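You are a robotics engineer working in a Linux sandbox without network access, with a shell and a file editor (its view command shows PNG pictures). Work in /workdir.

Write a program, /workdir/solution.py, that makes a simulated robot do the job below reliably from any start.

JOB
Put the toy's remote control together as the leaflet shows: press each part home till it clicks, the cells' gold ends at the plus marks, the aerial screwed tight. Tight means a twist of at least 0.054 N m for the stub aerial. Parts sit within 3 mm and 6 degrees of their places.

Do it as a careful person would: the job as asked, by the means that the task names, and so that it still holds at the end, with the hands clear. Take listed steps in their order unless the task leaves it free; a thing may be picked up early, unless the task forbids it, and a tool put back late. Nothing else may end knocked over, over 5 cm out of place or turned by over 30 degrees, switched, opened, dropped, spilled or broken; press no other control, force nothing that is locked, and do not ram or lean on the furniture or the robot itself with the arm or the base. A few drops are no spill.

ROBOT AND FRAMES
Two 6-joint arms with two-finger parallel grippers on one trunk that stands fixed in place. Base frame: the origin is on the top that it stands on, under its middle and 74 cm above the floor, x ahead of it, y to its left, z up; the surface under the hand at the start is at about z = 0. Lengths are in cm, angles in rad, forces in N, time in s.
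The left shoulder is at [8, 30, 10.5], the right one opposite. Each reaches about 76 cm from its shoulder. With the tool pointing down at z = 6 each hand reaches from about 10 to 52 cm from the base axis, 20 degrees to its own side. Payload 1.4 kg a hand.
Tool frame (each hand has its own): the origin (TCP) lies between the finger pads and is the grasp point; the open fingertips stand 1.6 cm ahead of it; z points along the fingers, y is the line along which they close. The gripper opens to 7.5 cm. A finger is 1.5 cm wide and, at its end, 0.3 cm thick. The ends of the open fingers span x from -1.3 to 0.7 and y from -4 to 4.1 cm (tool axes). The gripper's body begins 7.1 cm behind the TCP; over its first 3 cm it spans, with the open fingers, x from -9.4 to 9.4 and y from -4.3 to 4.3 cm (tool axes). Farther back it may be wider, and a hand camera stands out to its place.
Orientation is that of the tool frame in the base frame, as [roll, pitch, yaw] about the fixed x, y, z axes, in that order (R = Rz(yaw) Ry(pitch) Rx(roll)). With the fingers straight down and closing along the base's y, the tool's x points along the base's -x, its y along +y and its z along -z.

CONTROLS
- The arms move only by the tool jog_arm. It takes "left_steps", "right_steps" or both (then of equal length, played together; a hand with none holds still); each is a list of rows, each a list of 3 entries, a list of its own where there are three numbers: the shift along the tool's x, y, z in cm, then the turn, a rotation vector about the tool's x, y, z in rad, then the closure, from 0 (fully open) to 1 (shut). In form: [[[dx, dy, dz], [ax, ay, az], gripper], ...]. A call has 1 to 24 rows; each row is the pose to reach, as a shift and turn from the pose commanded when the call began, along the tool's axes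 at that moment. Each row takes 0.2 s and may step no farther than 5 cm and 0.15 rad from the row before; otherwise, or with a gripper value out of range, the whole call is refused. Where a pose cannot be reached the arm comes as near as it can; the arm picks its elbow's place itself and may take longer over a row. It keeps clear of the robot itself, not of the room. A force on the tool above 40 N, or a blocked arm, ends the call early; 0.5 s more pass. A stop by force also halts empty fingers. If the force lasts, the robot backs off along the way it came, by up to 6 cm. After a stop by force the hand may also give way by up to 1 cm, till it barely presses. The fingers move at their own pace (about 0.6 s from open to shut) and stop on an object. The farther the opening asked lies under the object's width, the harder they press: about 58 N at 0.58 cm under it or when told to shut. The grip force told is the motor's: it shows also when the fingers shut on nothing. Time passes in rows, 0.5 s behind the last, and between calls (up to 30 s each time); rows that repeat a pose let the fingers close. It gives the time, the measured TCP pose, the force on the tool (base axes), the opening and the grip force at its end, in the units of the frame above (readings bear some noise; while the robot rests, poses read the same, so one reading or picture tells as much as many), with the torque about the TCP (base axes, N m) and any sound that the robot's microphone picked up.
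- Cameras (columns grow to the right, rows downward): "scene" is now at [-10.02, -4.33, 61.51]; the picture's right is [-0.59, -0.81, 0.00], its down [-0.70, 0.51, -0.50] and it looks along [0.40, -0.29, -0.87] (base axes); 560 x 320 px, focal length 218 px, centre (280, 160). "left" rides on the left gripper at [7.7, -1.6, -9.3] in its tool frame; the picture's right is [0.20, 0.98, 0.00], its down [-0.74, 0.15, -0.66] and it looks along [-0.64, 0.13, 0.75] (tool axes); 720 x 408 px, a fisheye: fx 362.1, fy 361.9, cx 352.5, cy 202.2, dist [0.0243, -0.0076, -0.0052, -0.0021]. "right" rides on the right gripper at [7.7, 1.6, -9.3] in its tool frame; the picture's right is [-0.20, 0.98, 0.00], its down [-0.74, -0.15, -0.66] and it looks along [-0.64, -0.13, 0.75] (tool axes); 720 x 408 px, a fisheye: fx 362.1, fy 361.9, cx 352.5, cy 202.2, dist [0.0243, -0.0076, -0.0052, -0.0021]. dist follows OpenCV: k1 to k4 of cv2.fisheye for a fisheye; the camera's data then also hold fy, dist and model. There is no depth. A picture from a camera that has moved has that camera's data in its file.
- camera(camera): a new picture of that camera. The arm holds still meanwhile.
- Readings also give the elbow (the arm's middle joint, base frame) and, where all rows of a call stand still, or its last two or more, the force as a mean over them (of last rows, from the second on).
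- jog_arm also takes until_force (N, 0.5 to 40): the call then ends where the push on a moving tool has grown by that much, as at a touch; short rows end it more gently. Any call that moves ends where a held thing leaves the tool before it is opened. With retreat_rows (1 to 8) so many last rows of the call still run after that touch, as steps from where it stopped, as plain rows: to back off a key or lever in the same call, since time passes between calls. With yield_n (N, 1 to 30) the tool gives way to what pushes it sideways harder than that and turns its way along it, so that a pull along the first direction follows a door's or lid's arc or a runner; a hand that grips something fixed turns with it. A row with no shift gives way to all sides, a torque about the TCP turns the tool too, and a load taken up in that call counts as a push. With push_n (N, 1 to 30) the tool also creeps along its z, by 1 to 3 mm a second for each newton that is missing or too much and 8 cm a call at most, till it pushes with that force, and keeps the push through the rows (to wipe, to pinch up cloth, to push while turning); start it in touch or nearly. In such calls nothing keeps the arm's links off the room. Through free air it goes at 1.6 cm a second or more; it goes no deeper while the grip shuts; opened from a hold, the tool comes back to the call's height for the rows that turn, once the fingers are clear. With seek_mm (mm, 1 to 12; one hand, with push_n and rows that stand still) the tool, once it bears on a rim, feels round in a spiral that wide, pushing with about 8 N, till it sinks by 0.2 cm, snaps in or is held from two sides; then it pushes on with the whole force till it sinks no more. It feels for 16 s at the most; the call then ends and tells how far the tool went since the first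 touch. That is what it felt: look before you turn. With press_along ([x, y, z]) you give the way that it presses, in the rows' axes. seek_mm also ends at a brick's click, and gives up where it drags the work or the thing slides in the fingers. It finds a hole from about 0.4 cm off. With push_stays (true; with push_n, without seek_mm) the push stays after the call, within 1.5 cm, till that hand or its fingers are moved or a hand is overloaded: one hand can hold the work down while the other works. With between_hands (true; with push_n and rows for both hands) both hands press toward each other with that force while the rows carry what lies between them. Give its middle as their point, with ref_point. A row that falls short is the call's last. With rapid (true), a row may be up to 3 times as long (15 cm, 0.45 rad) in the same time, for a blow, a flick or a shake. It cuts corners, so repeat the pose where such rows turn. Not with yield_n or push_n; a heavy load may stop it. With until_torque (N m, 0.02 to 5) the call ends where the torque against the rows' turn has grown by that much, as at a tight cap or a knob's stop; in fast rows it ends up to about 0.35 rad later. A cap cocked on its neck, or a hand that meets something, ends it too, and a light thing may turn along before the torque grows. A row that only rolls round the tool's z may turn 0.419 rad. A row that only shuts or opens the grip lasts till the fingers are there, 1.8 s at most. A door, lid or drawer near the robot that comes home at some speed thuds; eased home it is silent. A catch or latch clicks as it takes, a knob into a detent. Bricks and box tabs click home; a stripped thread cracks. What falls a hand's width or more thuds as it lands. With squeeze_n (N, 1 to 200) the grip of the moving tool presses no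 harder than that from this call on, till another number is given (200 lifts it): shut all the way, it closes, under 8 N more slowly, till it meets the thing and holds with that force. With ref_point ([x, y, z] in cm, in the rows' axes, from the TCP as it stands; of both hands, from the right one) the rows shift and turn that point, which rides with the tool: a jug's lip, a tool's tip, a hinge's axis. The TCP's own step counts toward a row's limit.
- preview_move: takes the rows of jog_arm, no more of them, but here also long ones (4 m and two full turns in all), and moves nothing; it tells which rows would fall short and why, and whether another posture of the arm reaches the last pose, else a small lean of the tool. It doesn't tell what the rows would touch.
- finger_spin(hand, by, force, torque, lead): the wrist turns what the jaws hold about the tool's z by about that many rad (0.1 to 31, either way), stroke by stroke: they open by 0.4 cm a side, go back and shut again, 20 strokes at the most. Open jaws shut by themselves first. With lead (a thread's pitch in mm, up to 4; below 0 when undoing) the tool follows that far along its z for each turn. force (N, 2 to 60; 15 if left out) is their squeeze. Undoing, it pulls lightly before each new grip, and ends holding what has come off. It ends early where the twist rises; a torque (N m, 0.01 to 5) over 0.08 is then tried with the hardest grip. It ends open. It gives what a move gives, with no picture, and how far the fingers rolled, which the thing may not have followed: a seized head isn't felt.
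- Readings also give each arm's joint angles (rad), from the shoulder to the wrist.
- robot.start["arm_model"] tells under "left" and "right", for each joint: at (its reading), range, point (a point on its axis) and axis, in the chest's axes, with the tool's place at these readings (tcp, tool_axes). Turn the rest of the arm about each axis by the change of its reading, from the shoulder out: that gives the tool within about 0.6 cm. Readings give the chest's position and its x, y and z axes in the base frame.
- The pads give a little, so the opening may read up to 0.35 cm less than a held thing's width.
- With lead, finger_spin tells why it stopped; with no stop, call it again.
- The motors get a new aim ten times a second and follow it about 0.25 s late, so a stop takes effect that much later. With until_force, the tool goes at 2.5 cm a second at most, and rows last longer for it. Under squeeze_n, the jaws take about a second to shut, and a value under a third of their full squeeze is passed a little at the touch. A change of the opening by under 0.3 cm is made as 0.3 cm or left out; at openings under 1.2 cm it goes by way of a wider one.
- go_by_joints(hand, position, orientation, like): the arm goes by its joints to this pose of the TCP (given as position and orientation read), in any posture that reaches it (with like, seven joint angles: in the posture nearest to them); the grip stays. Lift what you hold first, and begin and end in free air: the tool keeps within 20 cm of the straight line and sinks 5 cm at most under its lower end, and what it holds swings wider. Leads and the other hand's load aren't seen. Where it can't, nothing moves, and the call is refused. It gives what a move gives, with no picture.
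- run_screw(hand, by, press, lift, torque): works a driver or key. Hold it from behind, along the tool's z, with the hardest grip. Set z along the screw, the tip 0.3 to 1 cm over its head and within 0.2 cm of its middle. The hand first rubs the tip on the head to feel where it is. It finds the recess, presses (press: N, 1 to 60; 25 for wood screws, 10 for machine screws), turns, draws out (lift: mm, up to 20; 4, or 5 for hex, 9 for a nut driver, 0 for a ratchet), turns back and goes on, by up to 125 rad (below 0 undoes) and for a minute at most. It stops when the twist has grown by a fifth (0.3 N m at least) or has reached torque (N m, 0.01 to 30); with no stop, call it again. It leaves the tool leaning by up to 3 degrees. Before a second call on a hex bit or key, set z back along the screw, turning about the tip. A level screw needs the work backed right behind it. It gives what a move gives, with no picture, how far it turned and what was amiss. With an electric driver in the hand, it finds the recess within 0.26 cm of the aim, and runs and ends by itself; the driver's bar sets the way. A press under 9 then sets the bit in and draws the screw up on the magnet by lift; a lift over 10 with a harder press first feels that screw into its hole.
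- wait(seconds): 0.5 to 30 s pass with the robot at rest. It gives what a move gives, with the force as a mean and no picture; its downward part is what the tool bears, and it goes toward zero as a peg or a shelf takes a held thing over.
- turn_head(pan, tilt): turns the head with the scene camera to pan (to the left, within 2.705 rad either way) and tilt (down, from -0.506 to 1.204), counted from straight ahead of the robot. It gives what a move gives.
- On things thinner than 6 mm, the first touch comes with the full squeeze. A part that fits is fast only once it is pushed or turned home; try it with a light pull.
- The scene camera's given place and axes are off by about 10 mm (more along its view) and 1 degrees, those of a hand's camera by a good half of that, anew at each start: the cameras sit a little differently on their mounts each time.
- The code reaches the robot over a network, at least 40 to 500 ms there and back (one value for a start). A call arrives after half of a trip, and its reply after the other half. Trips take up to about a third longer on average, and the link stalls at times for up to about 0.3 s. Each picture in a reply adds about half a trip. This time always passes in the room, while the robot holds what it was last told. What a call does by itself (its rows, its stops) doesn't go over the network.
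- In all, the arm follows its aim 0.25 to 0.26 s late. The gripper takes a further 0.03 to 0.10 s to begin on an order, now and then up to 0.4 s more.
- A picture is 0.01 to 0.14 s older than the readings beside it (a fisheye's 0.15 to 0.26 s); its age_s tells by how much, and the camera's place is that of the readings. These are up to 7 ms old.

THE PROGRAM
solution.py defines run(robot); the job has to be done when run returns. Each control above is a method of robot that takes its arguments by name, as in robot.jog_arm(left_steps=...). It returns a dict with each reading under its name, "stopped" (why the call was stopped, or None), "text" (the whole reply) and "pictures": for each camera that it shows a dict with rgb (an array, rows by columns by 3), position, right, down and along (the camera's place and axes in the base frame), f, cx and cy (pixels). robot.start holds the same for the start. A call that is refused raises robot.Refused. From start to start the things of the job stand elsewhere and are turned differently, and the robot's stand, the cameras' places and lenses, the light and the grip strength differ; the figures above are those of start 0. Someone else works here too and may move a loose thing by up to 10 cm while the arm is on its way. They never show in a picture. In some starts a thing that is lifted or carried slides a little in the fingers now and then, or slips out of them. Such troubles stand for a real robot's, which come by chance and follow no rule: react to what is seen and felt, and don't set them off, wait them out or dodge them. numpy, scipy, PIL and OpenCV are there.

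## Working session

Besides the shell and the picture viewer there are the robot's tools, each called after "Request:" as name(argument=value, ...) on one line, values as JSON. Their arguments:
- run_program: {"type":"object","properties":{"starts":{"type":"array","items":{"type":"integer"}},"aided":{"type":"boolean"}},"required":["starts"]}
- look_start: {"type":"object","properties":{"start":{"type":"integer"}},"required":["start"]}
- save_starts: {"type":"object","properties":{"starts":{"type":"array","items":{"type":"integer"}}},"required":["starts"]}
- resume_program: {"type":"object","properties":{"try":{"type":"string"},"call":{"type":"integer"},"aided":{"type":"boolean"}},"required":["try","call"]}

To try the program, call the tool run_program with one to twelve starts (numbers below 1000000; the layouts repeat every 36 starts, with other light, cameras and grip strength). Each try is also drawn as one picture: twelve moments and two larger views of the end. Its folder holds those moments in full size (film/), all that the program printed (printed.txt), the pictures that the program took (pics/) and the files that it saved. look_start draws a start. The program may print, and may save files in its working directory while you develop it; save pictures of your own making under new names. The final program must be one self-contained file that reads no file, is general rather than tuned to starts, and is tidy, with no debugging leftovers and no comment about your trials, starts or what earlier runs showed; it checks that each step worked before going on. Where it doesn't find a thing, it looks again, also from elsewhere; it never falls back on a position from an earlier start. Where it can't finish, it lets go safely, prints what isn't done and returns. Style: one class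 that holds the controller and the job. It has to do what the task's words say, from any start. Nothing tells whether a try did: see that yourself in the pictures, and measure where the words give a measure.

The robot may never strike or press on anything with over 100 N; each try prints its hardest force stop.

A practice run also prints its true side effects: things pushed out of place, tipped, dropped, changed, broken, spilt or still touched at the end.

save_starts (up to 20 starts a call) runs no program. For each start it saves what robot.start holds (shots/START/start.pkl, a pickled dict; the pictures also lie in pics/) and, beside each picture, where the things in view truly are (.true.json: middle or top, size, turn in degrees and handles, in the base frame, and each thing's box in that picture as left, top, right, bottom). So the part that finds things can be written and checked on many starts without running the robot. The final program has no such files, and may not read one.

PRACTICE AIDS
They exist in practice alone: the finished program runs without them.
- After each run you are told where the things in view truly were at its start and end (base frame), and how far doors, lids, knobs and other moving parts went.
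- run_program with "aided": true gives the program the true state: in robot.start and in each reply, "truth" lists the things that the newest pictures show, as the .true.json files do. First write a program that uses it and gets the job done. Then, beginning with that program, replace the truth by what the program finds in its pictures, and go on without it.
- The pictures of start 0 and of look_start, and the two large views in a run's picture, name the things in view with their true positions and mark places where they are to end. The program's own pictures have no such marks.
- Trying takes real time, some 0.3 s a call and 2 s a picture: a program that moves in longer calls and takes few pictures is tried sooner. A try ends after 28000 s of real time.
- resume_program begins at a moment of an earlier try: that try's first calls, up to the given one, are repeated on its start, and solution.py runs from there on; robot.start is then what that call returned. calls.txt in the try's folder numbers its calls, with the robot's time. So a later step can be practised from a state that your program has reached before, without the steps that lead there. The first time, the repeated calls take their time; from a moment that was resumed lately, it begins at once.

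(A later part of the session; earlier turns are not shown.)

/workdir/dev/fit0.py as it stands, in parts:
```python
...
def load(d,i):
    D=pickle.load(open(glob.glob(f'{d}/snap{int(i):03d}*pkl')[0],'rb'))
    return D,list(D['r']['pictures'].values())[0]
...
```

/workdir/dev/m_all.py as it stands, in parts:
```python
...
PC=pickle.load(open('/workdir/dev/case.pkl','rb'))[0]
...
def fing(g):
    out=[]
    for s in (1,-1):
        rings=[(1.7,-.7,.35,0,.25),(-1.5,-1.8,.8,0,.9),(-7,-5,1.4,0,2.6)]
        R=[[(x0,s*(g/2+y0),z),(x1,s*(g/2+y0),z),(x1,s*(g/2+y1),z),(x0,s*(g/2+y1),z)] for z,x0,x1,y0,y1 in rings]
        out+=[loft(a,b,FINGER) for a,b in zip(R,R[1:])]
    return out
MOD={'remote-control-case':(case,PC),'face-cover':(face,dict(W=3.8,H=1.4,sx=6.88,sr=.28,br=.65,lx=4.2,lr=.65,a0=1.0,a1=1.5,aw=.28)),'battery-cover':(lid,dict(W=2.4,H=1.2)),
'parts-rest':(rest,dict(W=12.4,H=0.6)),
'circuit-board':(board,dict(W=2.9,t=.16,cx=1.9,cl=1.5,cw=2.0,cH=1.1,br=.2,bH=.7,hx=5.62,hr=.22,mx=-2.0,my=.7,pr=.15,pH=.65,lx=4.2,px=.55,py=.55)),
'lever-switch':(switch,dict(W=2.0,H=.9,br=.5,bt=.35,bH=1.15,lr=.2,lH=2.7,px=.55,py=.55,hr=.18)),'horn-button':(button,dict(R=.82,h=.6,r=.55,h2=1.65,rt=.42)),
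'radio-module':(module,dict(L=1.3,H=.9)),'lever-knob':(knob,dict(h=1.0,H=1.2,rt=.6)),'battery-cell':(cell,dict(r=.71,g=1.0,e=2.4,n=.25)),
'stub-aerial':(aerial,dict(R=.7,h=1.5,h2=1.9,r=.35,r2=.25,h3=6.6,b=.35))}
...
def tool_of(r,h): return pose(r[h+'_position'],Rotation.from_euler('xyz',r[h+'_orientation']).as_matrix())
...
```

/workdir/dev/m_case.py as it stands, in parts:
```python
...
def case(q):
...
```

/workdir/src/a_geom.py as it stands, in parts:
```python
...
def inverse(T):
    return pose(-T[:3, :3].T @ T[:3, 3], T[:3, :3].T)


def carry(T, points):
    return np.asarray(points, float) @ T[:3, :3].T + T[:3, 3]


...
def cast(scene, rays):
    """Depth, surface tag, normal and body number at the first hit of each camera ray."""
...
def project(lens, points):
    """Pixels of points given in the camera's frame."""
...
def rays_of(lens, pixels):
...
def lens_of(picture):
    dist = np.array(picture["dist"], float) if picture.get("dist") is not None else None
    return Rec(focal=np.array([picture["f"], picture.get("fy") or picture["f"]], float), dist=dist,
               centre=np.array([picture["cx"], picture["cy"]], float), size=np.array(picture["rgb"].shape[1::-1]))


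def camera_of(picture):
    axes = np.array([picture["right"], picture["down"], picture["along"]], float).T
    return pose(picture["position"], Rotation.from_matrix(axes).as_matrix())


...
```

```bash
cd /workdir && cat dev/fit0.py dev/mont.py dev/lay.py dev/fkerr.py; python -c "
import pickle,glob
for f in sorted(glob.glob('dev/par_*.pkl')): print(f,{k:round(float(v),3) for k,v in pickle.load(open(f,'rb')).items()})
print({k:round(float(v),3) for k,v in pickle.load(open('dev/case.pkl','rb'))[0].items()})
"; cat shots/0/pics/000_scene.true.json 2>/dev/null | head -60; ls shots/0 shots/0/pics
```

```text
# development helpers: plain-gradient edge matching with free model parameters
import sys,pickle,glob
exec(open('/workdir/src/a_geom.py').read())
TABLE,NAVY,STEEL,LABEL,RED,BLACK,GREEN,GOLD,ORANGE,SKY,WHITE,GREY,FINGER,HOLE,CELLG=range(15)
def load(d,i):
    D=pickle.load(open(glob.glob(f'{d}/snap{int(i):03d}*pkl')[0],'rb'))
    return D,list(D['r']['pictures'].values())[0]
def vis(lens,solids,T,others=(),spacing=0.12):
    P,Dv=edge_points(solids,inverse(T)[:3,3],spacing)
    X=carry(T,P); uv=project(lens,X); t=unit(project(lens,X+0.01*Dv@T[:3,:3].T)-uv); n=np.c_[t[:,1],-t[:,0]]
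    k=in_frame(lens,uv,3); P,X,uv,n,Dv=P[k],X[k],uv[k],n[k],Dv[k]
    sc=[(solids,T)]+list(others); m=len(P)
    d,tg,nr,bd=cast(sc,np.vstack([unit(X),rays_of(lens,uv-0.7*n),rays_of(lens,uv+0.7*n)]))
    d=np.minimum(d,1e3)
    r=np.linalg.norm(X,axis=1); a,b=slice(m,2*m),slice(2*m,None)
    ok=(d[:m]>r-0.03-0.17*(nr[:m].any(1)&(abs((nr[:m]*unit(X)).sum(1))<0.2)))&((tg[a]!=tg[b])|((nr[a]*nr[b]).sum(1)<0.9)|(abs(d[a]-d[b])>0.3))&((bd[a]==0)|(bd[b]==0))
    return P[ok],uv[ok],n[ok],tg[a][ok],tg[b][ok],Dv[ok]
def match(img,uv,n,W=3.0,thr=0.012):
    s=np.arange(-W-1,W+1.01,0.25); t=np.c_[-n[:,1],n[:,0]]
    pr=sum(sample(img,uv[:,None]+s[None,:,None]*n[:,None]+k*t[:,None]) for k in(-1,0,1))/3
    g=np.linalg.norm(pr[:,4:]-pr[:,:-4],axis=2); s=s[2:-2]
    g=cv2.GaussianBlur(g,(7,1),1.5,sigmaY=0.01)
    pk=(g[:,1:-1]>g[:,:-2])&(g[:,1:-1]>=g[:,2:])
    sc=np.where(pk,np.sqrt(g[:,1:-1])*np.exp(-s[1:-1]**2/(2*(W*0.7)**2)),0); j=sc.argmax(1)+1; i=np.arange(len(j))
    den=g[i,j-1]-2*g[i,j]+g[i,j+1]; off=s[j]+0.125*(g[i,j-1]-g[i,j+1])/np.minimum(den,-1e-9)
    w=np.clip(g[i,j]/thr/4,0,1)*(g[i,j]>thr)*(sc.max(1)>0)
    return np.where(w>0,off,0),w
def draw(p,items,crop=None,sc=3,gam=0.65):
    im=(255*(p['rgb'][:,:,::-1]/255.)**gam).astype(np.uint8)
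    pts=np.vstack(items)
    if crop is None: crop=[max(0,int(pts[:,0].min())-12),max(0,int(pts[:,1].min())-12),int(pts[:,0].max())+12,int(pts[:,1].max())+12]
    im=cv2.resize(im[crop[1]:crop[3],crop[0]:crop[2]],None,fx=sc,fy=sc,interpolation=cv2.INTER_CUBIC)
    for uv,c in zip(items,[(0,255,255),(255,0,255),(255,255,0),(0,0,255)]*5):
        for u,v in ((uv-crop[:2]+.5)*sc-.5).round().astype(int):
            if 0<=v<im.shape[0] and 0<=u<im.shape[1]: im[v,u]=c
    return im
def sheet(ims,W=1560):
    rows=[];cur=[];w=0
    for im in ims:
        im=im[:,:W]
        if w+im.shape[1]>W: rows.append(cur);cur=[];w=0
        cur.append(im);w+=im.shape[1]
    rows.append(cur); out=[]
    for r in rows:
        h=max(i.shape[0] for i in r); o=np.zeros((h,W,3),np.uint8); x=0
        for i in r: o[:i.shape[0],x:x+i.shape[1]]=i; x+=i.shape[1]
        out.append(o)
    return np.vstack(out)
def attach(solids,P):
    # express points as (solid, corner a, corner b, share) so that they follow changes of the model
    A=np.vstack([np.vstack([s.low,s.high,s.low]) for s in solids]); B=np.vstack([np.vstack([s.low_next,s.high_next,s.high]) for s in solids])
    S=B-A; t=np.clip(((P[:,None]-A)*S).sum(2)/(S*S).sum(1),0,1); d=np.linalg.norm(A+t[...,None]*S-P[:,None],axis=2); e=d.argmin(1)
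    return e,t[np.arange(len(P)),e]
def ends(solids):
    return np.vstack([np.vstack([s.low,s.high,s.low]) for s in solids]),np.vstack([np.vstack([s.low_next,s.high_next,s.high]) for s in solids])
def joint_fit(build,par,free,views,place,x0,sig,Ws=(4,3,2,1.5,1.5),others=lambda v,x:[],spacing=0.15,psig=0.1):
    """views: list of (picture, tag); place(v,x)-> list of model poses in camera"""
    par=dict(par); x=np.array(x0,float); p0=np.array([par[k] for k in free])
    for W in Ws:
        M=build(par); obs=[]
        for v,p in enumerate(views):
            lens=lens_of(p); img=np.sqrt(p['rgb'].astype(np.float32)/255)
            Ts=place(v,x)
            for j,T in enumerate(Ts):
                m=M[j] if isinstance(M,tuple) else M
                oth=[((M[k] if isinstance(M,tuple) else M),Ts[k]) for k in range(len(Ts)) if k!=j]+others(v,x)
                P,uv,n,a,b,_=vis(lens,m,T,oth,spacing)
                if not len(P): continue
                off,w=match(img,uv,n,W); k=w>0
                obs.append((v,j,lens,attach(m,P[k]),uv[k]+off[k,None]*n[k],n[k],w[k]))
        cache={}
        def res(z):
            key=z[:len(free)].tobytes()
            if key not in cache:
                q=dict(par); q.update(zip(free,z)); m=build(q); cache[key]=[ends(i) for i in m] if isinstance(m,tuple) else [ends(m)]*2
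            E=cache[key]; r=[]
            for v,j,lens,(e,t),uv,n,w in obs:
                A,B=E[j]; r.append(((project(lens,carry(place(v,z[len(free):])[j],A[e]+t[:,None]*(B[e]-A[e])))-uv)*n).sum(1)*w)
            return np.concatenate(r+[(z[:len(free)]-p0)/psig*0.3,(z[len(free):]-x0)/sig*0.3])
        s=least_squares(res,np.r_[[par[k] for k in free],x],loss='cauchy',f_scale=W/5,max_nfev=6,x_scale='jac')
        par.update(zip(free,s.x)); x=s.x[len(free):]
        print('W',W,'mad',np.median(abs(s.fun)).round(3),len(s.fun))
    print({k:round(float(par[k]),3) for k in free})
    return par,x
import pickle,glob,cv2,numpy as np,sys
# mont.py dir out ids [crop x0,y0,x1,y1] [scale] [cols]
d,out,ids=sys.argv[1:4]
crop=[int(v) for v in sys.argv[4].split(',')] if len(sys.argv)>4 else [0,0,720,408]
sc=float(sys.argv[5]) if len(sys.argv)>5 else 1; cols=int(sys.argv[6]) if len(sys.argv)>6 else 2
ims=[]
for i in ids.split(','):
    f=glob.glob(f'{d}/snap{int(i):03d}*pkl')[0]
    p=list(pickle.load(open(f,'rb'))['r']['pictures'].values())[0]
    im=p['rgb'][crop[1]:crop[3],crop[0]:crop[2],::-1]
    im=(255*(im/255.)**0.65).astype(np.uint8)
    im=cv2.resize(im,None,fx=sc,fy=sc,interpolation=cv2.INTER_CUBIC); cv2.putText(im,i,(4,16),0,0.6,(0,255,255)); ims.append(im)
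while len(ims)%cols: ims.append(ims[0]*0)
cv2.imwrite(f'pics/{out}.png',np.vstack([np.hstack(ims[k:k+cols]) for k in range(0,len(ims),cols)]))
import json,numpy as np,cv2,pickle
def things(s):
    seen={}
    for c in ['scene','right','left']:
        for t in json.load(open(f'shots/{s}/pics/000_{c}.true.json'))['things']:
            seen[(t['name'],tuple(t['centre']))]=t
    return list(seen.values())
if __name__=='__main__':
  col={'remote control case':(160,40,20),'horn button':(0,0,255),'battery cell':(0,180,200),'circuit board':(0,150,0),'lever switch':(255,0,255),'radio module':(255,160,0),'face cover':(0,120,255),'lever knob':(0,0,0),'stub aerial':(0,0,120),'battery cover':(200,100,100),'parts rest':(150,150,150),'remote control leaflet':(200,200,200)}
  tiles=[];K=1.9
  for s in range(36):
    im=np.full((170,266,3),255,np.uint8)
    P=lambda x,y:(int(133-y*K),int(150-x*K))
    for y in (30,-30): cv2.circle(im,P(6,y),int(46*K),(220,220,220),1); cv2.circle(im,P(6,y),8,(90,90,90),-1)
    for t in things(s):
        if t['name'] not in col: print(s,t['name'],t['centre']) if t['name']!='core pin holder' else 0; continue
        a=np.radians(t['yaw']); c,sn=np.cos(a),np.sin(a); w,h=t['size'][0]/2,t['size'][1]/2
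        pts=np.array([P(t['centre'][0]+c*u-sn*v,t['centre'][1]+sn*u+c*v) for u,v in((w,h),(-w,h),(-w,-h),(w,-h))])
        if t['name'] in('parts rest','remote control leaflet'): cv2.polylines(im,[pts],True,col[t['name']],1)
        else: cv2.fillPoly(im,[pts],col[t['name']])
        if t['tilt']!=(90 if 'switch' in t['name'] else 0) and 'cell' not in t['name'] or (t['name']=='battery cell' and t['centre'][2]!=0.7) or ('switch' in t['name'] and t['centre'][2]!=1.0): print(s,t)
    cv2.putText(im,str(s),(3,14),0,0.5,(0,0,0)); cv2.rectangle(im,(0,0),(265,169),(0,0,0))
    tiles.append(im)
  cv2.imwrite('pics/layouts.png',np.vstack([np.hstack(tiles[i*6:i*6+6]) for i in range(6)]))
exec(open("/workdir/dev/m_all.py").read().rsplit("if __name__",1)[0])
sys.path.insert(0,'/workdir/dev'); from kin import Arm
A=[]
for n,qm in (('remote-control-case',.82),('face-cover',.72),('battery-cover',.92),('circuit-board',.7)):
    for r in pickle.load(open(f'dev/fit_{n}.pkl','rb')):
        if r['q']<qm: continue
        D=pickle.load(open(r['f'],'rb')); h=r['h']; p=D['r']['pictures'][h]; tool=tool_of(D['prev'],h)
        if 'board' in n: r['true']=r['true']@pose((0,0,0.0))
        r.update(n=n,s=int(r['f'].split('start')[1].split('/')[0]),tool=tool,mount=inverse(tool)@camera_of(p),q6=np.array(D['prev'][h+'_joint angles'])[Arm.IDX],cam=camera_of(p)); A.append(r)
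pickle.dump(A,open('dev/fkdata.pkl','wb'))
print(len(A))
SG={'remote-control-case':[.02,.02,.03,.003,.003,.002],'face-cover':[.03,.03,.04,.008,.005,.002],'battery-cover':[.04,.04,.05,.02,.005,.002],'circuit-board':[.03,.03,.05,.008,.005,.002]}
for s in (3,6,21,25,32,35):
  st=pickle.load(open(f'shots/{s}/start.pkl','rb'))
  for h in ('right','left'):
    G=[r for r in A if r['s']==s and r['h']==h]
    if len(G)<7: continue
    arm=Arm(st['arm_model'][h],np.array([0,0,10.5])); names=sorted({r['n'] for r in G})
    def true_tool(r,dq):
        a=pose(*arm.fk(r['q6'])); b=pose(*arm.fk(r['q6']+dq)); return b@inverse(a)@r['tool']
    def res(x,raw=False):
        o=[]
        for r in G:
            k=names.index(r['n']); cam=nudge(true_tool(r,x[:6])@r['mount'],x[6:12])
            e=offset(r['true']@flat(*x[12+3*k:14+3*k],0,x[14+3*k]),cam@r['T']); o.append(e if raw else e/np.hypot(SG[r['n']],[.05,.05,.05,.003,.003,.003]))
        if raw: return np.array(o)
        return np.concatenate(o+[x[:6]/.04,x[6:12]/[.5,.5,.8,.012,.012,.012],x[12:]/np.tile([.03,.03,.005],len(names))])
    z=least_squares(res,np.zeros(12+3*len(names)),loss='soft_l1'); e=res(z.x,True)
    print(s,h,len(G),'dq',np.degrees(z.x[:6]).round(1),'mount',z.x[6:9].round(2),np.degrees(z.x[9:12]).round(1),'rms',e[:,:3].std(0).round(2),np.degrees(e[:,3:].std(0)).round(2))
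dev/par_battery-cell.pkl {'r': 0.706, 'g': 1.0, 'e': 2.414, 'n': 0.215}
dev/par_battery-cover.pkl {'W': 2.333, 'H': 1.187}
dev/par_circuit-board.pkl {'W': 2.9, 't': 0.016, 'cx': 1.901, 'cl': 1.623, 'cw': 1.785, 'cH': 0.941, 'br': 0.194, 'bH': 0.487, 'hx': 5.585, 'hr': 0.186, 'mx': -1.887, 'my': 0.702, 'pr': 0.125, 'pH': 0.566, 'lx': 4.098, 'px': 0.5, 'py': 0.501}
dev/par_face-cover.pkl {'W': 3.821, 'H': 1.37, 'sx': 6.808, 'sr': 0.265, 'br': 0.624, 'lx': 4.109, 'lr': 0.61, 'a0': 1.024, 'a1': 1.507, 'aw': 0.263}
dev/par_horn-button.pkl {'R': 0.814, 'h': 0.537, 'r': 0.578, 'h2': 1.576, 'rt': 0.46}
dev/par_lever-knob.pkl {'h': 0.967, 'H': 1.148, 'rt': 0.613}
dev/par_lever-switch.pkl {'W': 1.982, 'H': 0.905, 'br': 0.513, 'bt': 0.231, 'bH': 1.21, 'lr': 0.198, 'lH': 2.584, 'px': 0.494, 'py': 0.505, 'hr': 0.195}
dev/par_parts-rest.pkl {'W': 12.373, 'H': 0.0}
dev/par_radio-module.pkl {'L': 1.311, 'H': 0.846}
dev/par_stub-aerial.pkl {'R': 0.596, 'h': 1.245, 'h2': 1.794, 'r': 0.291, 'r2': 0.188, 'h3': 6.642, 'b': 0.27}
{'W': 6.217, 'H': 1.145, 'ledge': 6.237, 'wall': 0.236, 'floor': 0.24, 'dy': -0.742, 'dw': 0.237, 'dH': 1.157, 'yb': 1.165, 'yc': -1.905, 'postx': 5.634, 'postr': 0.4, 'postH': 1.17, 'pinr': 0.186, 'pinH': 1.637, 'midr': 0.29, 'pegx': 6.883, 'pegr': 0.2, 'pegH': 1.626, 'studr': 0.189, 'studH': 3.367, 'tabx': 5.618, 'tabl': 0.524, 'tabw': 0.999, 'tabH': 1.565, 'tabT': 1.731, 's1': 1.004, 's2': 4.625, 'sl': 0.415, 'sH': 0.621, 'sT': 1.143, 'sw': 0.25, 'labx': 2.813, 'labl': 3.033, 'labw': 1.227, 'plusx': 0.999, 'plusl': 0.794, 'plusw': 0.185, 'minl': 0.563}
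{"time_s": 0.0, "things": [{"name": "remote control case", "centre": [22.7, -13.3, 1.7], "size": [15.0, 6.2, 3.4], "yaw": -19.0, "tilt": 0, "foot_top_z": [0.0, 3.4], "box": [227, 143, 256, 190]}, {"name": "horn button", "centre": [35.5, -25.3, 0.9], "size": [1.7, 1.6, 1.8], "yaw": -48.0, "tilt": 0, "foot_top_z": [0.0, 1.8]}, {"name": "battery cell", "centre": [19.0, 7.9, 0.7], "size": [5.0, 1.4, 1.4], "yaw": 19.0, "tilt": 0, "foot_top_z": [0.0, 1.4], "box": [174, 208, 190, 222]}, {"name": "battery cell", "centre": [29.1, 6.5, 1.3], "size": [5.0, 1.4, 1.4], "yaw": -52.0, "tilt": 0, "foot_top_z": [0.6, 2.0], "box": [165, 175, 178, 192]}, {"name": "circuit board", "centre": [35.7, 6.9, 2.0], "size": [12.2, 2.9, 1.1], "yaw": -113.0, "tilt": 0, "foot_top_z": [1.5, 2.6], "box": [140, 159, 182, 176]}, {"name": "lever switch", "centre": [18.0, -26.5, 1.0], "size": [2.0, 2.0, 2.7], "yaw": 47.0, "tilt": 90, "foot_top_z": [0.0, 2.0], "box": [280, 150, 287, 159]}, {"name": "lever switch", "centre": [29.7, -33.3, 1.0], "size": [2.0, 2.0, 2.7], "yaw": -152.0, "tilt": 90, "foot_top_z": [0.0, 2.0], "box": [278, 115, 285, 124]}, {"name": "radio module", "centre": [27.1, -43.7, 0.5], "size": [1.3, 2.6, 0.9], "yaw": -19.0, "tilt": 0, "foot_top_z": [0.0, 0.9]}, {"name": "face cover", "centre": [15.3, -56.9, 0.7], "size": [15.0, 3.8, 1.4], "yaw": 169.0, "tilt": 0, "foot_top_z": [0.0, 1.4], "box": [342, 99, 376, 135]}, {"name": "lever knob", "centre": [23.8, -23.9, 0.6], "size": [1.5, 1.5, 1.2], "yaw": 22.0, "tilt": 0, "foot_top_z": [0.0, 1.2]}, {"name": "stub aerial", "centre": [27.4, 3.1, 4.2], "size": [1.4, 1.4, 7.2], "yaw": -113.0, "tilt": 0, "foot_top_z": [0.6, 7.8], "box": [174, 171, 188, 184]}, {"name": "battery cover", "centre": [42.3, -12.7, 0.6], "size": [15.0, 2.4, 1.2], "yaw": 93.0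, "tilt": 0, "foot_top_z": [0.0, 1.2], "box": [189, 112, 231, 140]}, {"name": "parts rest", "centre": [32.4, 7.3, 0.8], "size": [16.0, 12.4, 1.5], "yaw": -113.0, "tilt": 0, "foot_top_z": [0.0, 1.5], "box": [137, 155, 194, 203]}, {"name": "remote control leaflet", "centre": [61.1, -8.8, 13.3], "size": [42.0, 19.3, 26.5], "yaw": -91.0, "tilt": 0, "foot_top_z": [0.0, 26.5], "box": [51, 0, 240, 142]}, {"name": "core pin holder", "centre": [31.0, 61.5, 1.0], "size": [7.2, 7.2, 2.0], "yaw": -90.0, "tilt": 0, "foot_top_z": [0.0, 2.0]}]}shots/0:
pics
start.pkl

shots/0/pics:
000_left.json
000_left.png
000_left.true.json
000_right.json
000_right.png
000_right.true.json
000_scene.json
000_scene.png
000_scene.true.json
```

View /workdir/pics/layouts.png

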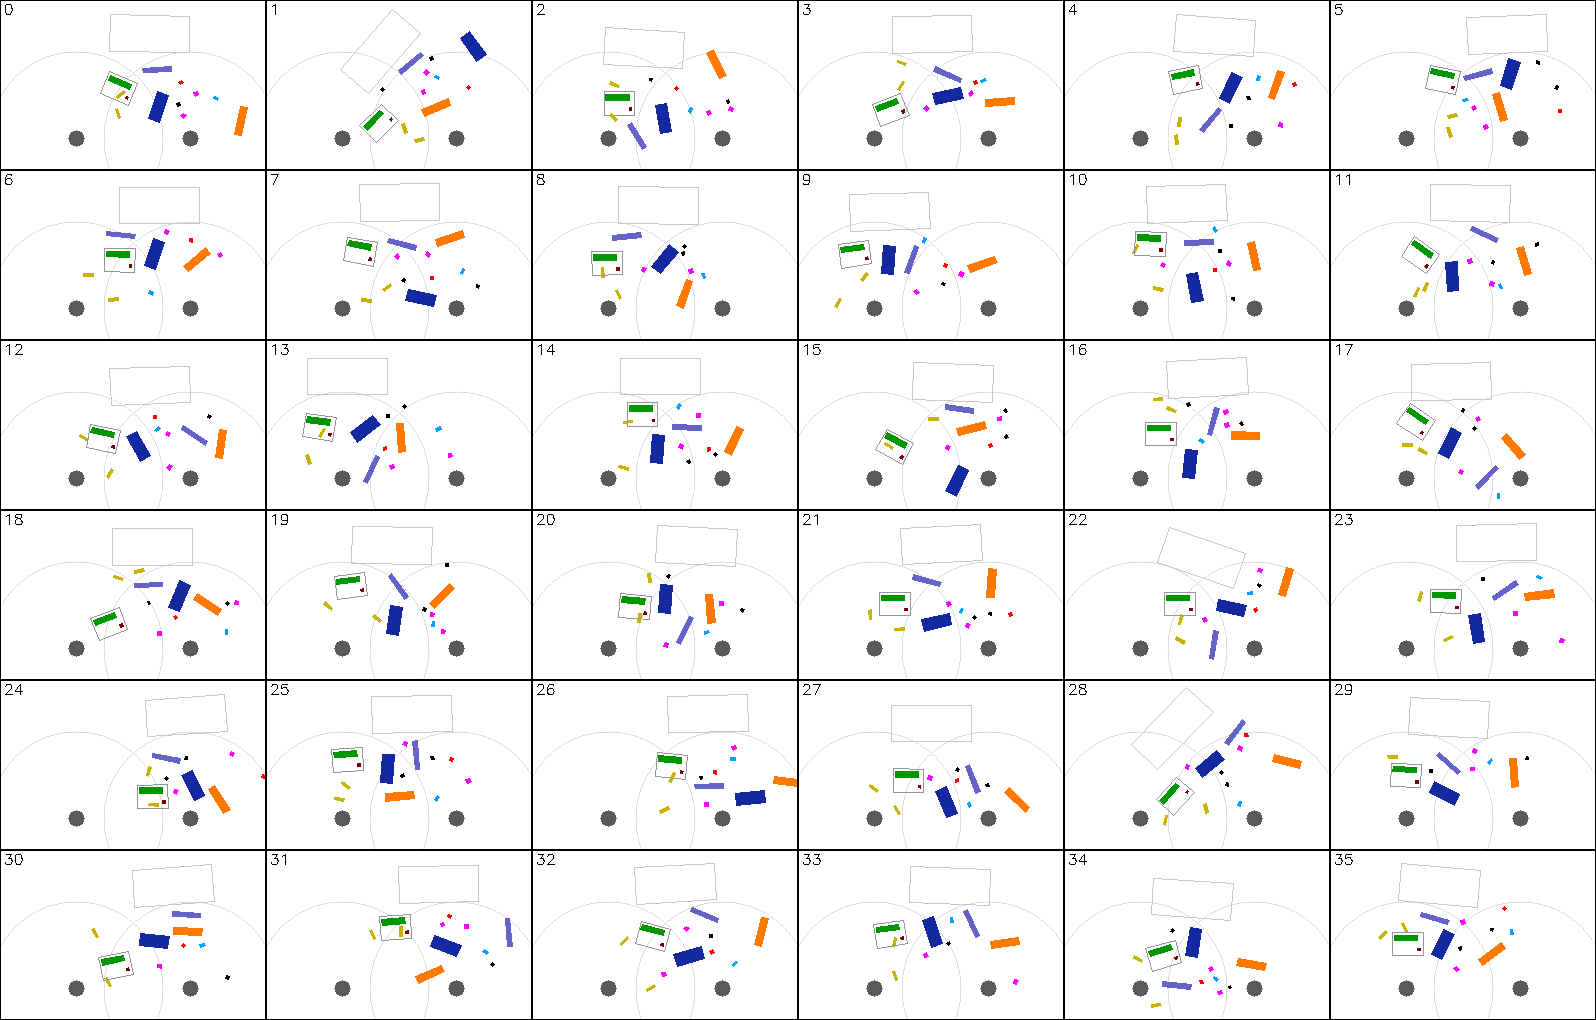

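View /workdir/pics/leaf1.png

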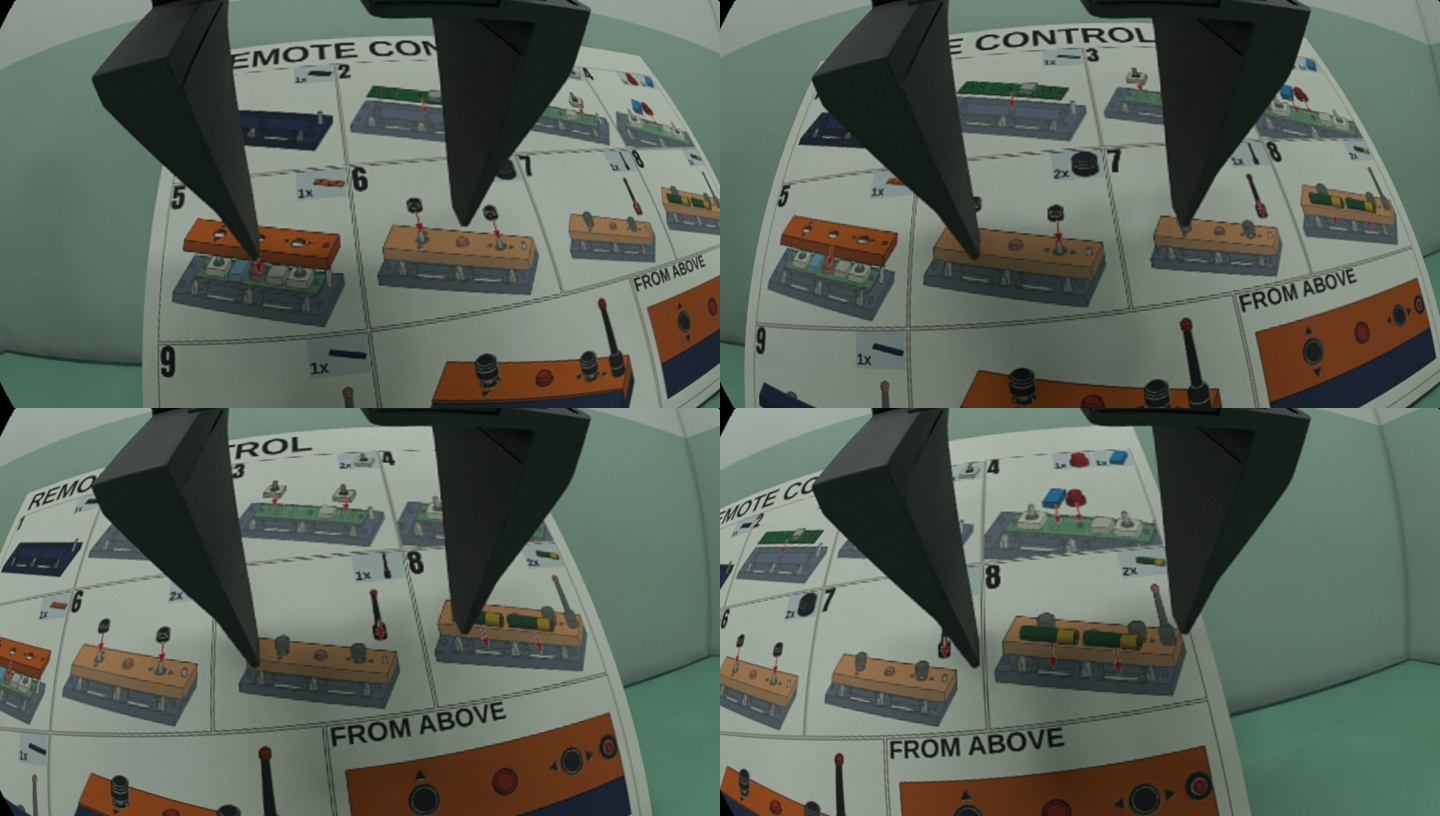

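```bash
cd /workdir && ls runs/007_start23 | head -30; ls runs/008_start3 | grep _g; python dev/mont.py runs/007_start23 m 0,2,4,6,7,9,11,13 0,0,720,408 1 2
```

```text
calls.txt
film
film.png
pics
printed.txt
snap000_right_g.pkl
snap001_left_g.pkl
snap002_right_g.pkl
snap003_left_g.pkl
snap004_right_g.pkl
snap005_left_g.pkl
snap006_right_g.pkl
snap007_left_g.pkl
snap008_right_g.pkl
snap009_left_g.pkl
snap010_right_g.pkl
snap011_left_g.pkl
snap012_right_g.pkl
snap013_left_g.pkl
snap014_right_m.pkl
snap015_right_m.pkl
snap016_right_m.pkl
snap017_right_m.pkl
snap018_right_m.pkl
snap019_right_m.pkl
snap020_right_m.pkl
snap021_right_m.pkl
solution.py
snap000_right_g.pkl
snap001_left_g.pkl
snap002_right_g.pkl
snap003_left_g.pkl
snap004_right_g.pkl
snap005_left_g.pkl
```

View /workdir/pics/m.png

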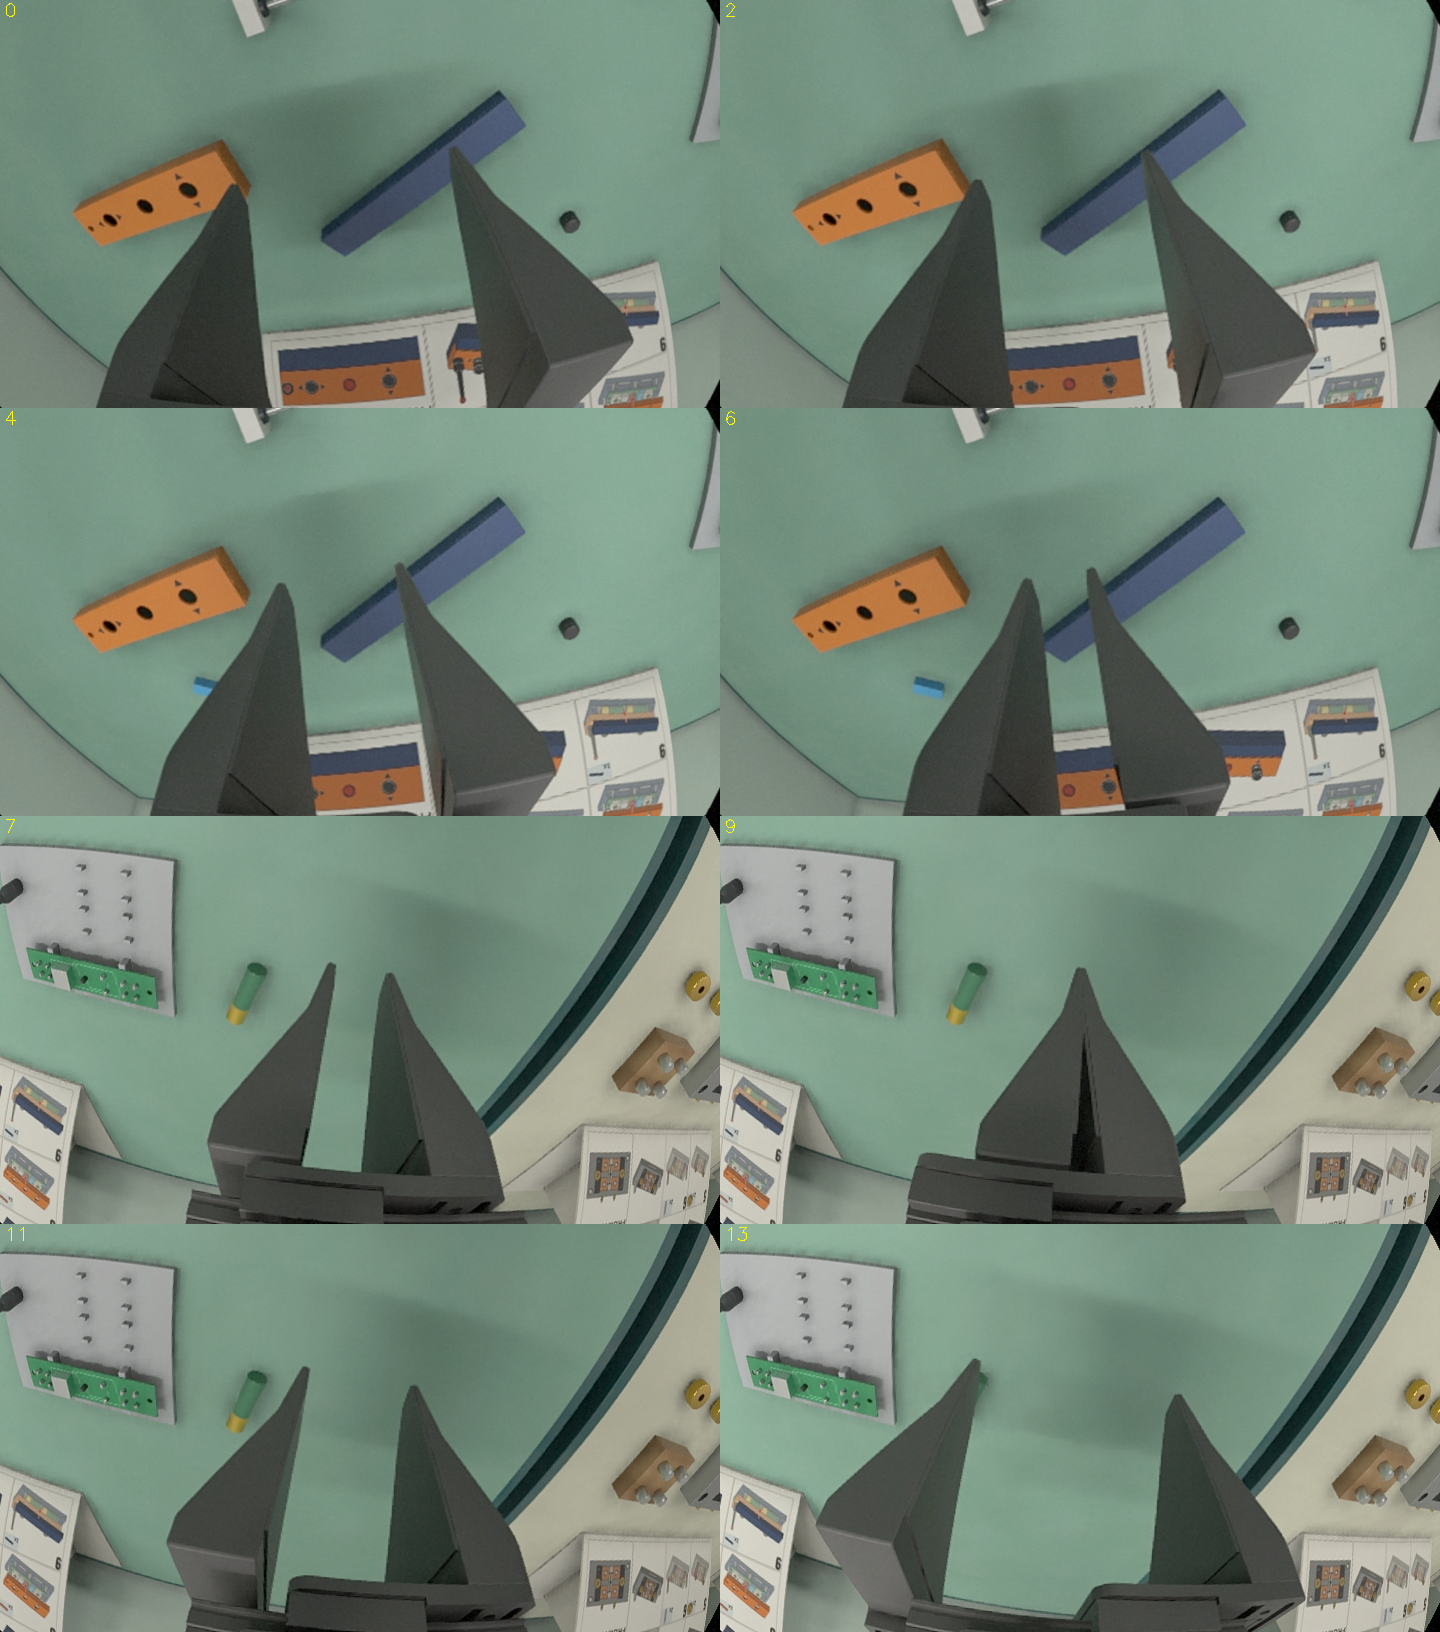

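```bash
cd /workdir && export OMP_NUM_THREADS=1 && cat > dev/col0.py <<'E'
exec(open("/workdir/dev/m_all.py").read().rsplit("if __name__",1)[0])
NAMES='TABLE,NAVY,STEEL,LABEL,RED,BLACK,GREEN,GOLD,ORANGE,SKY,WHITE,GREY,FINGER,HOLE,CELLG'.split(',')
def table_col(rgb):
    a=rgb[::4,::4].reshape(-1,3).astype(float)+1; l=np.log(a); u=l[:,1]-l[:,0]; v=l[:,1]-l[:,2]
    k=(a[:,1]>40)&(u+v>0.35)&(u>0.2)&(u<1.0)&(v>-0.05)&(v<0.6)
    return np.median(a[k],0),k.mean()
out=[]
for name in MOD:
    if 'rest' in name: continue
    par=pickle.load(open(f'dev/par_{name}.pkl','rb')) if 'case' not in name else PC
    M=MOD[name][0](par)
    for r in pickle.load(open(f'dev/fit_{name}.pkl','rb')):
        if r['q']<0.6: continue
        D=pickle.load(open(r['f'],'rb')); p=D['r']['pictures'][r['h']]; lens=lens_of(p); tc,_=table_col(p['rgb'])
        uv=project(lens,carry(r['T'],np.vstack([np.vstack([s.low,s.high]) for s in M]))); a=np.clip(uv.min(0)-3,0,[719,407]).astype(int); b=np.clip(uv.max(0)+3,0,[719,407]).astype(int)
        g=np.stack(np.meshgrid(np.arange(a[0],b[0]),np.arange(a[1],b[1])),-1)
        fg=(fing(7.5),inverse(camera_of(p))@tool_of(D['prev'],r['h']))
        d,tg,nr,bd=cast([(M,r['T']),fg],rays_of(lens,g.reshape(-1,2))); tg=tg.reshape(g.shape[:2]); up=((nr@camera_of(p)[:3,:3].T)[:,2]>0.6).reshape(tg.shape)
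        fm=cv2.dilate((tg==FINGER).astype(np.uint8),np.ones((41,41)))>0
        for t in np.unique(tg):
          for U in (1,0):
            if t in(TABLE,FINGER): continue
            m=(cv2.erode(((tg==t)&(up==U)).astype(np.uint8),np.ones((3,3)))>0)&~fm
            if m.sum()>8: out.append((name,NAMES[t],U,r['f'].split('/')[3]+r['h'],np.median(p['rgb'][a[1]:b[1],a[0]:b[0]][m],0),tc))
pickle.dump(out,open('dev/col0.pkl','wb'))
for key in sorted({o[3] for o in out}):
    t=np.array([o[5] for o in out if o[3]==key]); print(key,t.mean(0).round(),t.std(0).round())
np.set_printoptions(suppress=True,linewidth=200)
for key in sorted({o[:3] for o in out}):
    c=np.array([np.log((o[4]+4)/(o[5]+4)) for o in out if o[:3]==key]); f=np.c_[c.mean(1),c[:,0]-c[:,1],c[:,2]-c[:,1]]
    print(key,len(c),np.median(f,0).round(2),f.std(0).round(2),np.median([o[4] for o in out if o[:3]==key],0))
E
python dev/col0.py; python - <<'E'
import pickle,numpy as np
exec(open('/workdir/dev/col0.py').read().split('out=[]')[0])
for s in range(0,36,2):
    st=pickle.load(open(f'/workdir/shots/{s}/start.pkl','rb'))
    print(s,[ (table_col(p['rgb'])[0].round().tolist(),round(float(table_col(p['rgb'])[1]),2)) for c,p in st['pictures'].items()])
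E
```

```text
008_start21left [ 74. 105.  89.] [3. 5. 4.]
008_start21right [ 73. 108.  93.] [4. 6. 5.]
008_start25left [ 84. 144. 134.] [5. 8. 8.]
008_start25right [103. 138. 113.] [ 9. 11.  9.]
008_start32left [ 96. 139. 114.] [6. 8. 7.]
008_start32right [109. 147. 119.] [7. 9. 8.]
008_start35left [110. 156. 127.] [7. 9. 8.]
008_start35right [112. 156. 123.] [ 9. 11.  9.]
008_start3left [ 74. 108.  92.] [6. 8. 7.]
008_start3right [62. 89. 74.] [4. 5. 4.]
008_start6left [102. 141. 116.] [4. 6. 5.]
008_start6right [ 86. 120. 101.] [5. 6. 5.]
('battery-cell', 'CELLG', 0) 12 [-0.89 -0.35 -0.2 ] [0.17 0.15 0.09] [30.  66.5 43. ]
('battery-cell', 'CELLG', 1) 12 [-0.66 -0.27 -0.17] [0.09 0.11 0.07] [41.5 84.5 55.5]
('battery-cell', 'GOLD', 0) 12 [-0.6   0.29 -0.88] [0.15 0.15 0.33] [85.5 92.  27.5]
('battery-cell', 'GOLD', 1) 12 [-0.29  0.49 -0.88] [0.11 0.14 0.25] [129.75 115.    39.  ]
('battery-cell', 'STEEL', 0) 1 [-0.66  0.42 -0.19] [0. 0. 0.] [73. 68. 44.]
('battery-cover', 'NAVY', 0) 18 [-0.98 -0.06  0.45] [0.24 0.07 0.07] [27.25 41.   53.75]
('battery-cover', 'NAVY', 1) 22 [-0.59  0.1   0.54] [0.08 0.04 0.04] [45.5 56.  79. ]
('circuit-board', 'BLACK', 0) 9 [-1.58 -0.43 -0.21] [0.14 0.22 0.13] [15. 34. 22.]
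('circuit-board', 'BLACK', 1) 15 [-1.32  0.16  0.1 ] [0.2  0.09 0.06] [22. 28. 25.]
('circuit-board', 'GREEN', 1) 16 [-0.66 -0.59 -0.32] [0.09 0.07 0.03] [33.5 96.5 55.5]
('circuit-board', 'HOLE', 1) 16 [-0.83  0.   -0.01] [0.71 0.31 0.23] [36.25 53.5  43.5 ]
('circuit-board', 'STEEL', 0) 16 [-1.19 -0.64 -0.32] [0.11 0.19 0.08] [17.25 59.5  33.5 ]
('circuit-board', 'STEEL', 1) 16 [-0.01  0.26  0.1 ] [0.21 0.15 0.09] [107.   127.25 117.  ]
('circuit-board', 'WHITE', 0) 16 [-0.85 -0.46 -0.23] [0.39 0.3  0.13] [28.  70.  40.5]
('circuit-board', 'WHITE', 1) 16 [0.19 0.31 0.13] [0.15 0.01 0.01] [138.5  146.5  141.75]
('face-cover', 'BLACK', 1) 24 [-0.84  0.54  0.04] [0.12 0.11 0.07] [54.75 41.25 36.5 ]
('face-cover', 'HOLE', 1) 24 [-2.    0.44 -0.2 ] [0.61 0.24 0.16] [14.5 15.   6. ]
('face-cover', 'ORANGE', 0) 20 [-0.78  0.79 -0.46] [0.21 0.07 0.13] [80.  49.5 24. ]
('face-cover', 'ORANGE', 1) 24 [-0.2   0.96 -0.59] [0.07 0.04 0.1 ] [155.   86.5  41.5]
('horn-button', 'RED', 0) 8 [-0.74  1.3  -0.05] [0.2  0.07 0.04] [102.   36.5  26.5]
('horn-button', 'RED', 1) 8 [-0.56  1.53 -0.02] [0.05 0.15 0.04] [137.5  40.   31. ]
('lever-knob', 'BLACK', 0) 14 [-1.27  0.1   0.05] [0.23 0.05 0.03] [20.  26.5 24.5]
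('lever-knob', 'BLACK', 1) 14 [-0.88  0.31  0.16] [0.22 0.02 0.02] [45.  47.  43.5]
('lever-switch', 'BLACK', 0) 6 [-1.43  0.17  0.07] [0.22 0.05 0.03] [20.5  25.   22.25]
('lever-switch', 'BLACK', 1) 6 [-1.17  0.25  0.14] [0.27 0.03 0.05] [28.5 31.5 30.5]
('lever-switch', 'HOLE', 0) 9 [-0.32  0.33  0.08] [0.43 0.03 0.04] [69. 69. 65.]
('lever-switch', 'STEEL', 0) 4 [-0.12  0.21  0.08] [0.13 0.04 0.02] [ 98. 118. 101.]
('lever-switch', 'STEEL', 1) 18 [-0.12  0.29  0.11] [0.27 0.04 0.03] [89.5  90.25 83.5 ]
('lever-switch', 'WHITE', 0) 18 [0.03 0.25 0.05] [0.24 0.03 0.03] [ 97.5 108.5  97.5]
('lever-switch', 'WHITE', 1) 18 [0.41 0.34 0.11] [0.11 0.01 0.01] [167.  165.5 153. ]
('radio-module', 'SKY', 0) 6 [-0.7  -0.64  0.42] [0.18 0.07 0.04] [17.5 53.  71. ]
('radio-module', 'SKY', 1) 6 [-0.13 -0.45  0.49] [0.08 0.08 0.02] [ 39.   92.5 132. ]
('remote-control-case', 'BLACK', 1) 34 [-1.31  0.34  0.14] [0.31 0.09 0.05] [25.5  26.25 25.5 ]
('remote-control-case', 'LABEL', 1) 67 [0.07 0.34 0.13] [0.11 0.01 0.01] [105. 104. 105.]
('remote-control-case', 'NAVY', 0) 67 [-1.58 -0.03  0.67] [0.14 0.09 0.06] [10. 17. 31.]
('remote-control-case', 'NAVY', 1) 67 [-0.79  0.11  0.53] [0.1  0.05 0.05] [31. 41. 62.]
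('remote-control-case', 'RED', 1) 67 [-0.85  1.31  0.06] [0.16 0.1  0.04] [83.5 29.  26. ]
('remote-control-case', 'STEEL', 0) 47 [-0.06  0.31  0.13] [0.23 0.02 0.02] [102.  104.5 101. ]
('remote-control-case', 'STEEL', 1) 67 [-0.15  0.28  0.13] [0.15 0.04 0.03] [84.  92.5 90. ]
('stub-aerial', 'BLACK', 0) 7 [-1.06  0.23  0.16] [0.13 0.03 0.02] [30. 34. 33.]
('stub-aerial', 'RED', 0) 3 [-0.65  1.43 -0.06] [0.05 0.03 0.01] [144.5  45.5  34. ]
('stub-aerial', 'RED', 1) 6 [-0.4   1.4   0.02] [0.07 0.05 0.03] [146.25  52.    43.5 ]
0 [([94.0, 134.0, 111.0], 0.31), ([79.0, 121.0, 101.0], 0.66), ([74.0, 110.0, 91.0], 0.51)]
2 [([113.0, 148.0, 117.0], 0.36), ([97.0, 132.0, 105.0], 0.53), ([93.0, 129.0, 102.0], 0.47)]
4 [([87.0, 128.0, 108.0], 0.46), ([83.0, 120.0, 102.0], 0.54), ([79.0, 117.0, 99.0], 0.48)]
6 [([91.0, 132.0, 111.0], 0.35), ([83.0, 118.0, 98.0], 0.48), ([105.0, 144.0, 118.0], 0.51)]
8 [([93.0, 141.0, 124.0], 0.33), ([73.0, 110.0, 93.0], 0.58), ([99.0, 125.0, 97.0], 0.56)]
10 [([90.0, 129.0, 107.0], 0.42), ([79.0, 117.0, 98.0], 0.59), ([107.0, 158.0, 132.0], 0.49)]
12 [([132.0, 182.0, 163.0], 0.28), ([93.0, 135.0, 122.0], 0.52), ([116.0, 163.0, 144.0], 0.52)]
14 [([85.0, 112.0, 88.0], 0.43), ([70.0, 95.0, 78.0], 0.58), ([85.0, 115.0, 89.0], 0.54)]
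16 [([94.0, 143.0, 128.0], 0.31), ([116.0, 165.0, 138.0], 0.59), ([109.0, 164.0, 146.0], 0.63)]
18 [([84.0, 120.0, 102.0], 0.35), ([68.0, 97.0, 80.0], 0.51), ([81.0, 122.0, 103.0], 0.53)]
20 [([99.0, 145.0, 127.0], 0.29), ([85.0, 125.0, 109.0], 0.56), ([87.0, 126.0, 109.0], 0.61)]
22 [([108.0, 150.0, 129.0], 0.32), ([145.0, 207.0, 178.0], 0.53), ([101.0, 142.0, 122.0], 0.46)]
24 [([97.0, 137.0, 111.0], 0.24), ([98.0, 150.0, 126.0], 0.56), ([105.0, 143.0, 115.0], 0.44)]
26 [([123.0, 164.0, 120.0], 0.31), ([107.0, 148.0, 118.0], 0.59), ([104.0, 140.0, 108.0], 0.43)]
28 [([75.0, 120.0, 115.0], 0.3), ([66.0, 104.0, 94.0], 0.63), ([71.0, 116.0, 108.0], 0.48)]
30 [([86.0, 136.0, 125.0], 0.34), ([49.0, 81.0, 72.0], 0.46), ([93.0, 142.0, 125.0], 0.51)]
32 [([111.0, 154.0, 124.0], 0.35), ([104.0, 143.0, 114.0], 0.55), ([100.0, 145.0, 119.0], 0.49)]
34 [([90.0, 119.0, 97.0], 0.4), ([78.0, 109.0, 90.0], 0.49), ([86.0, 123.0, 103.0], 0.57)]
```

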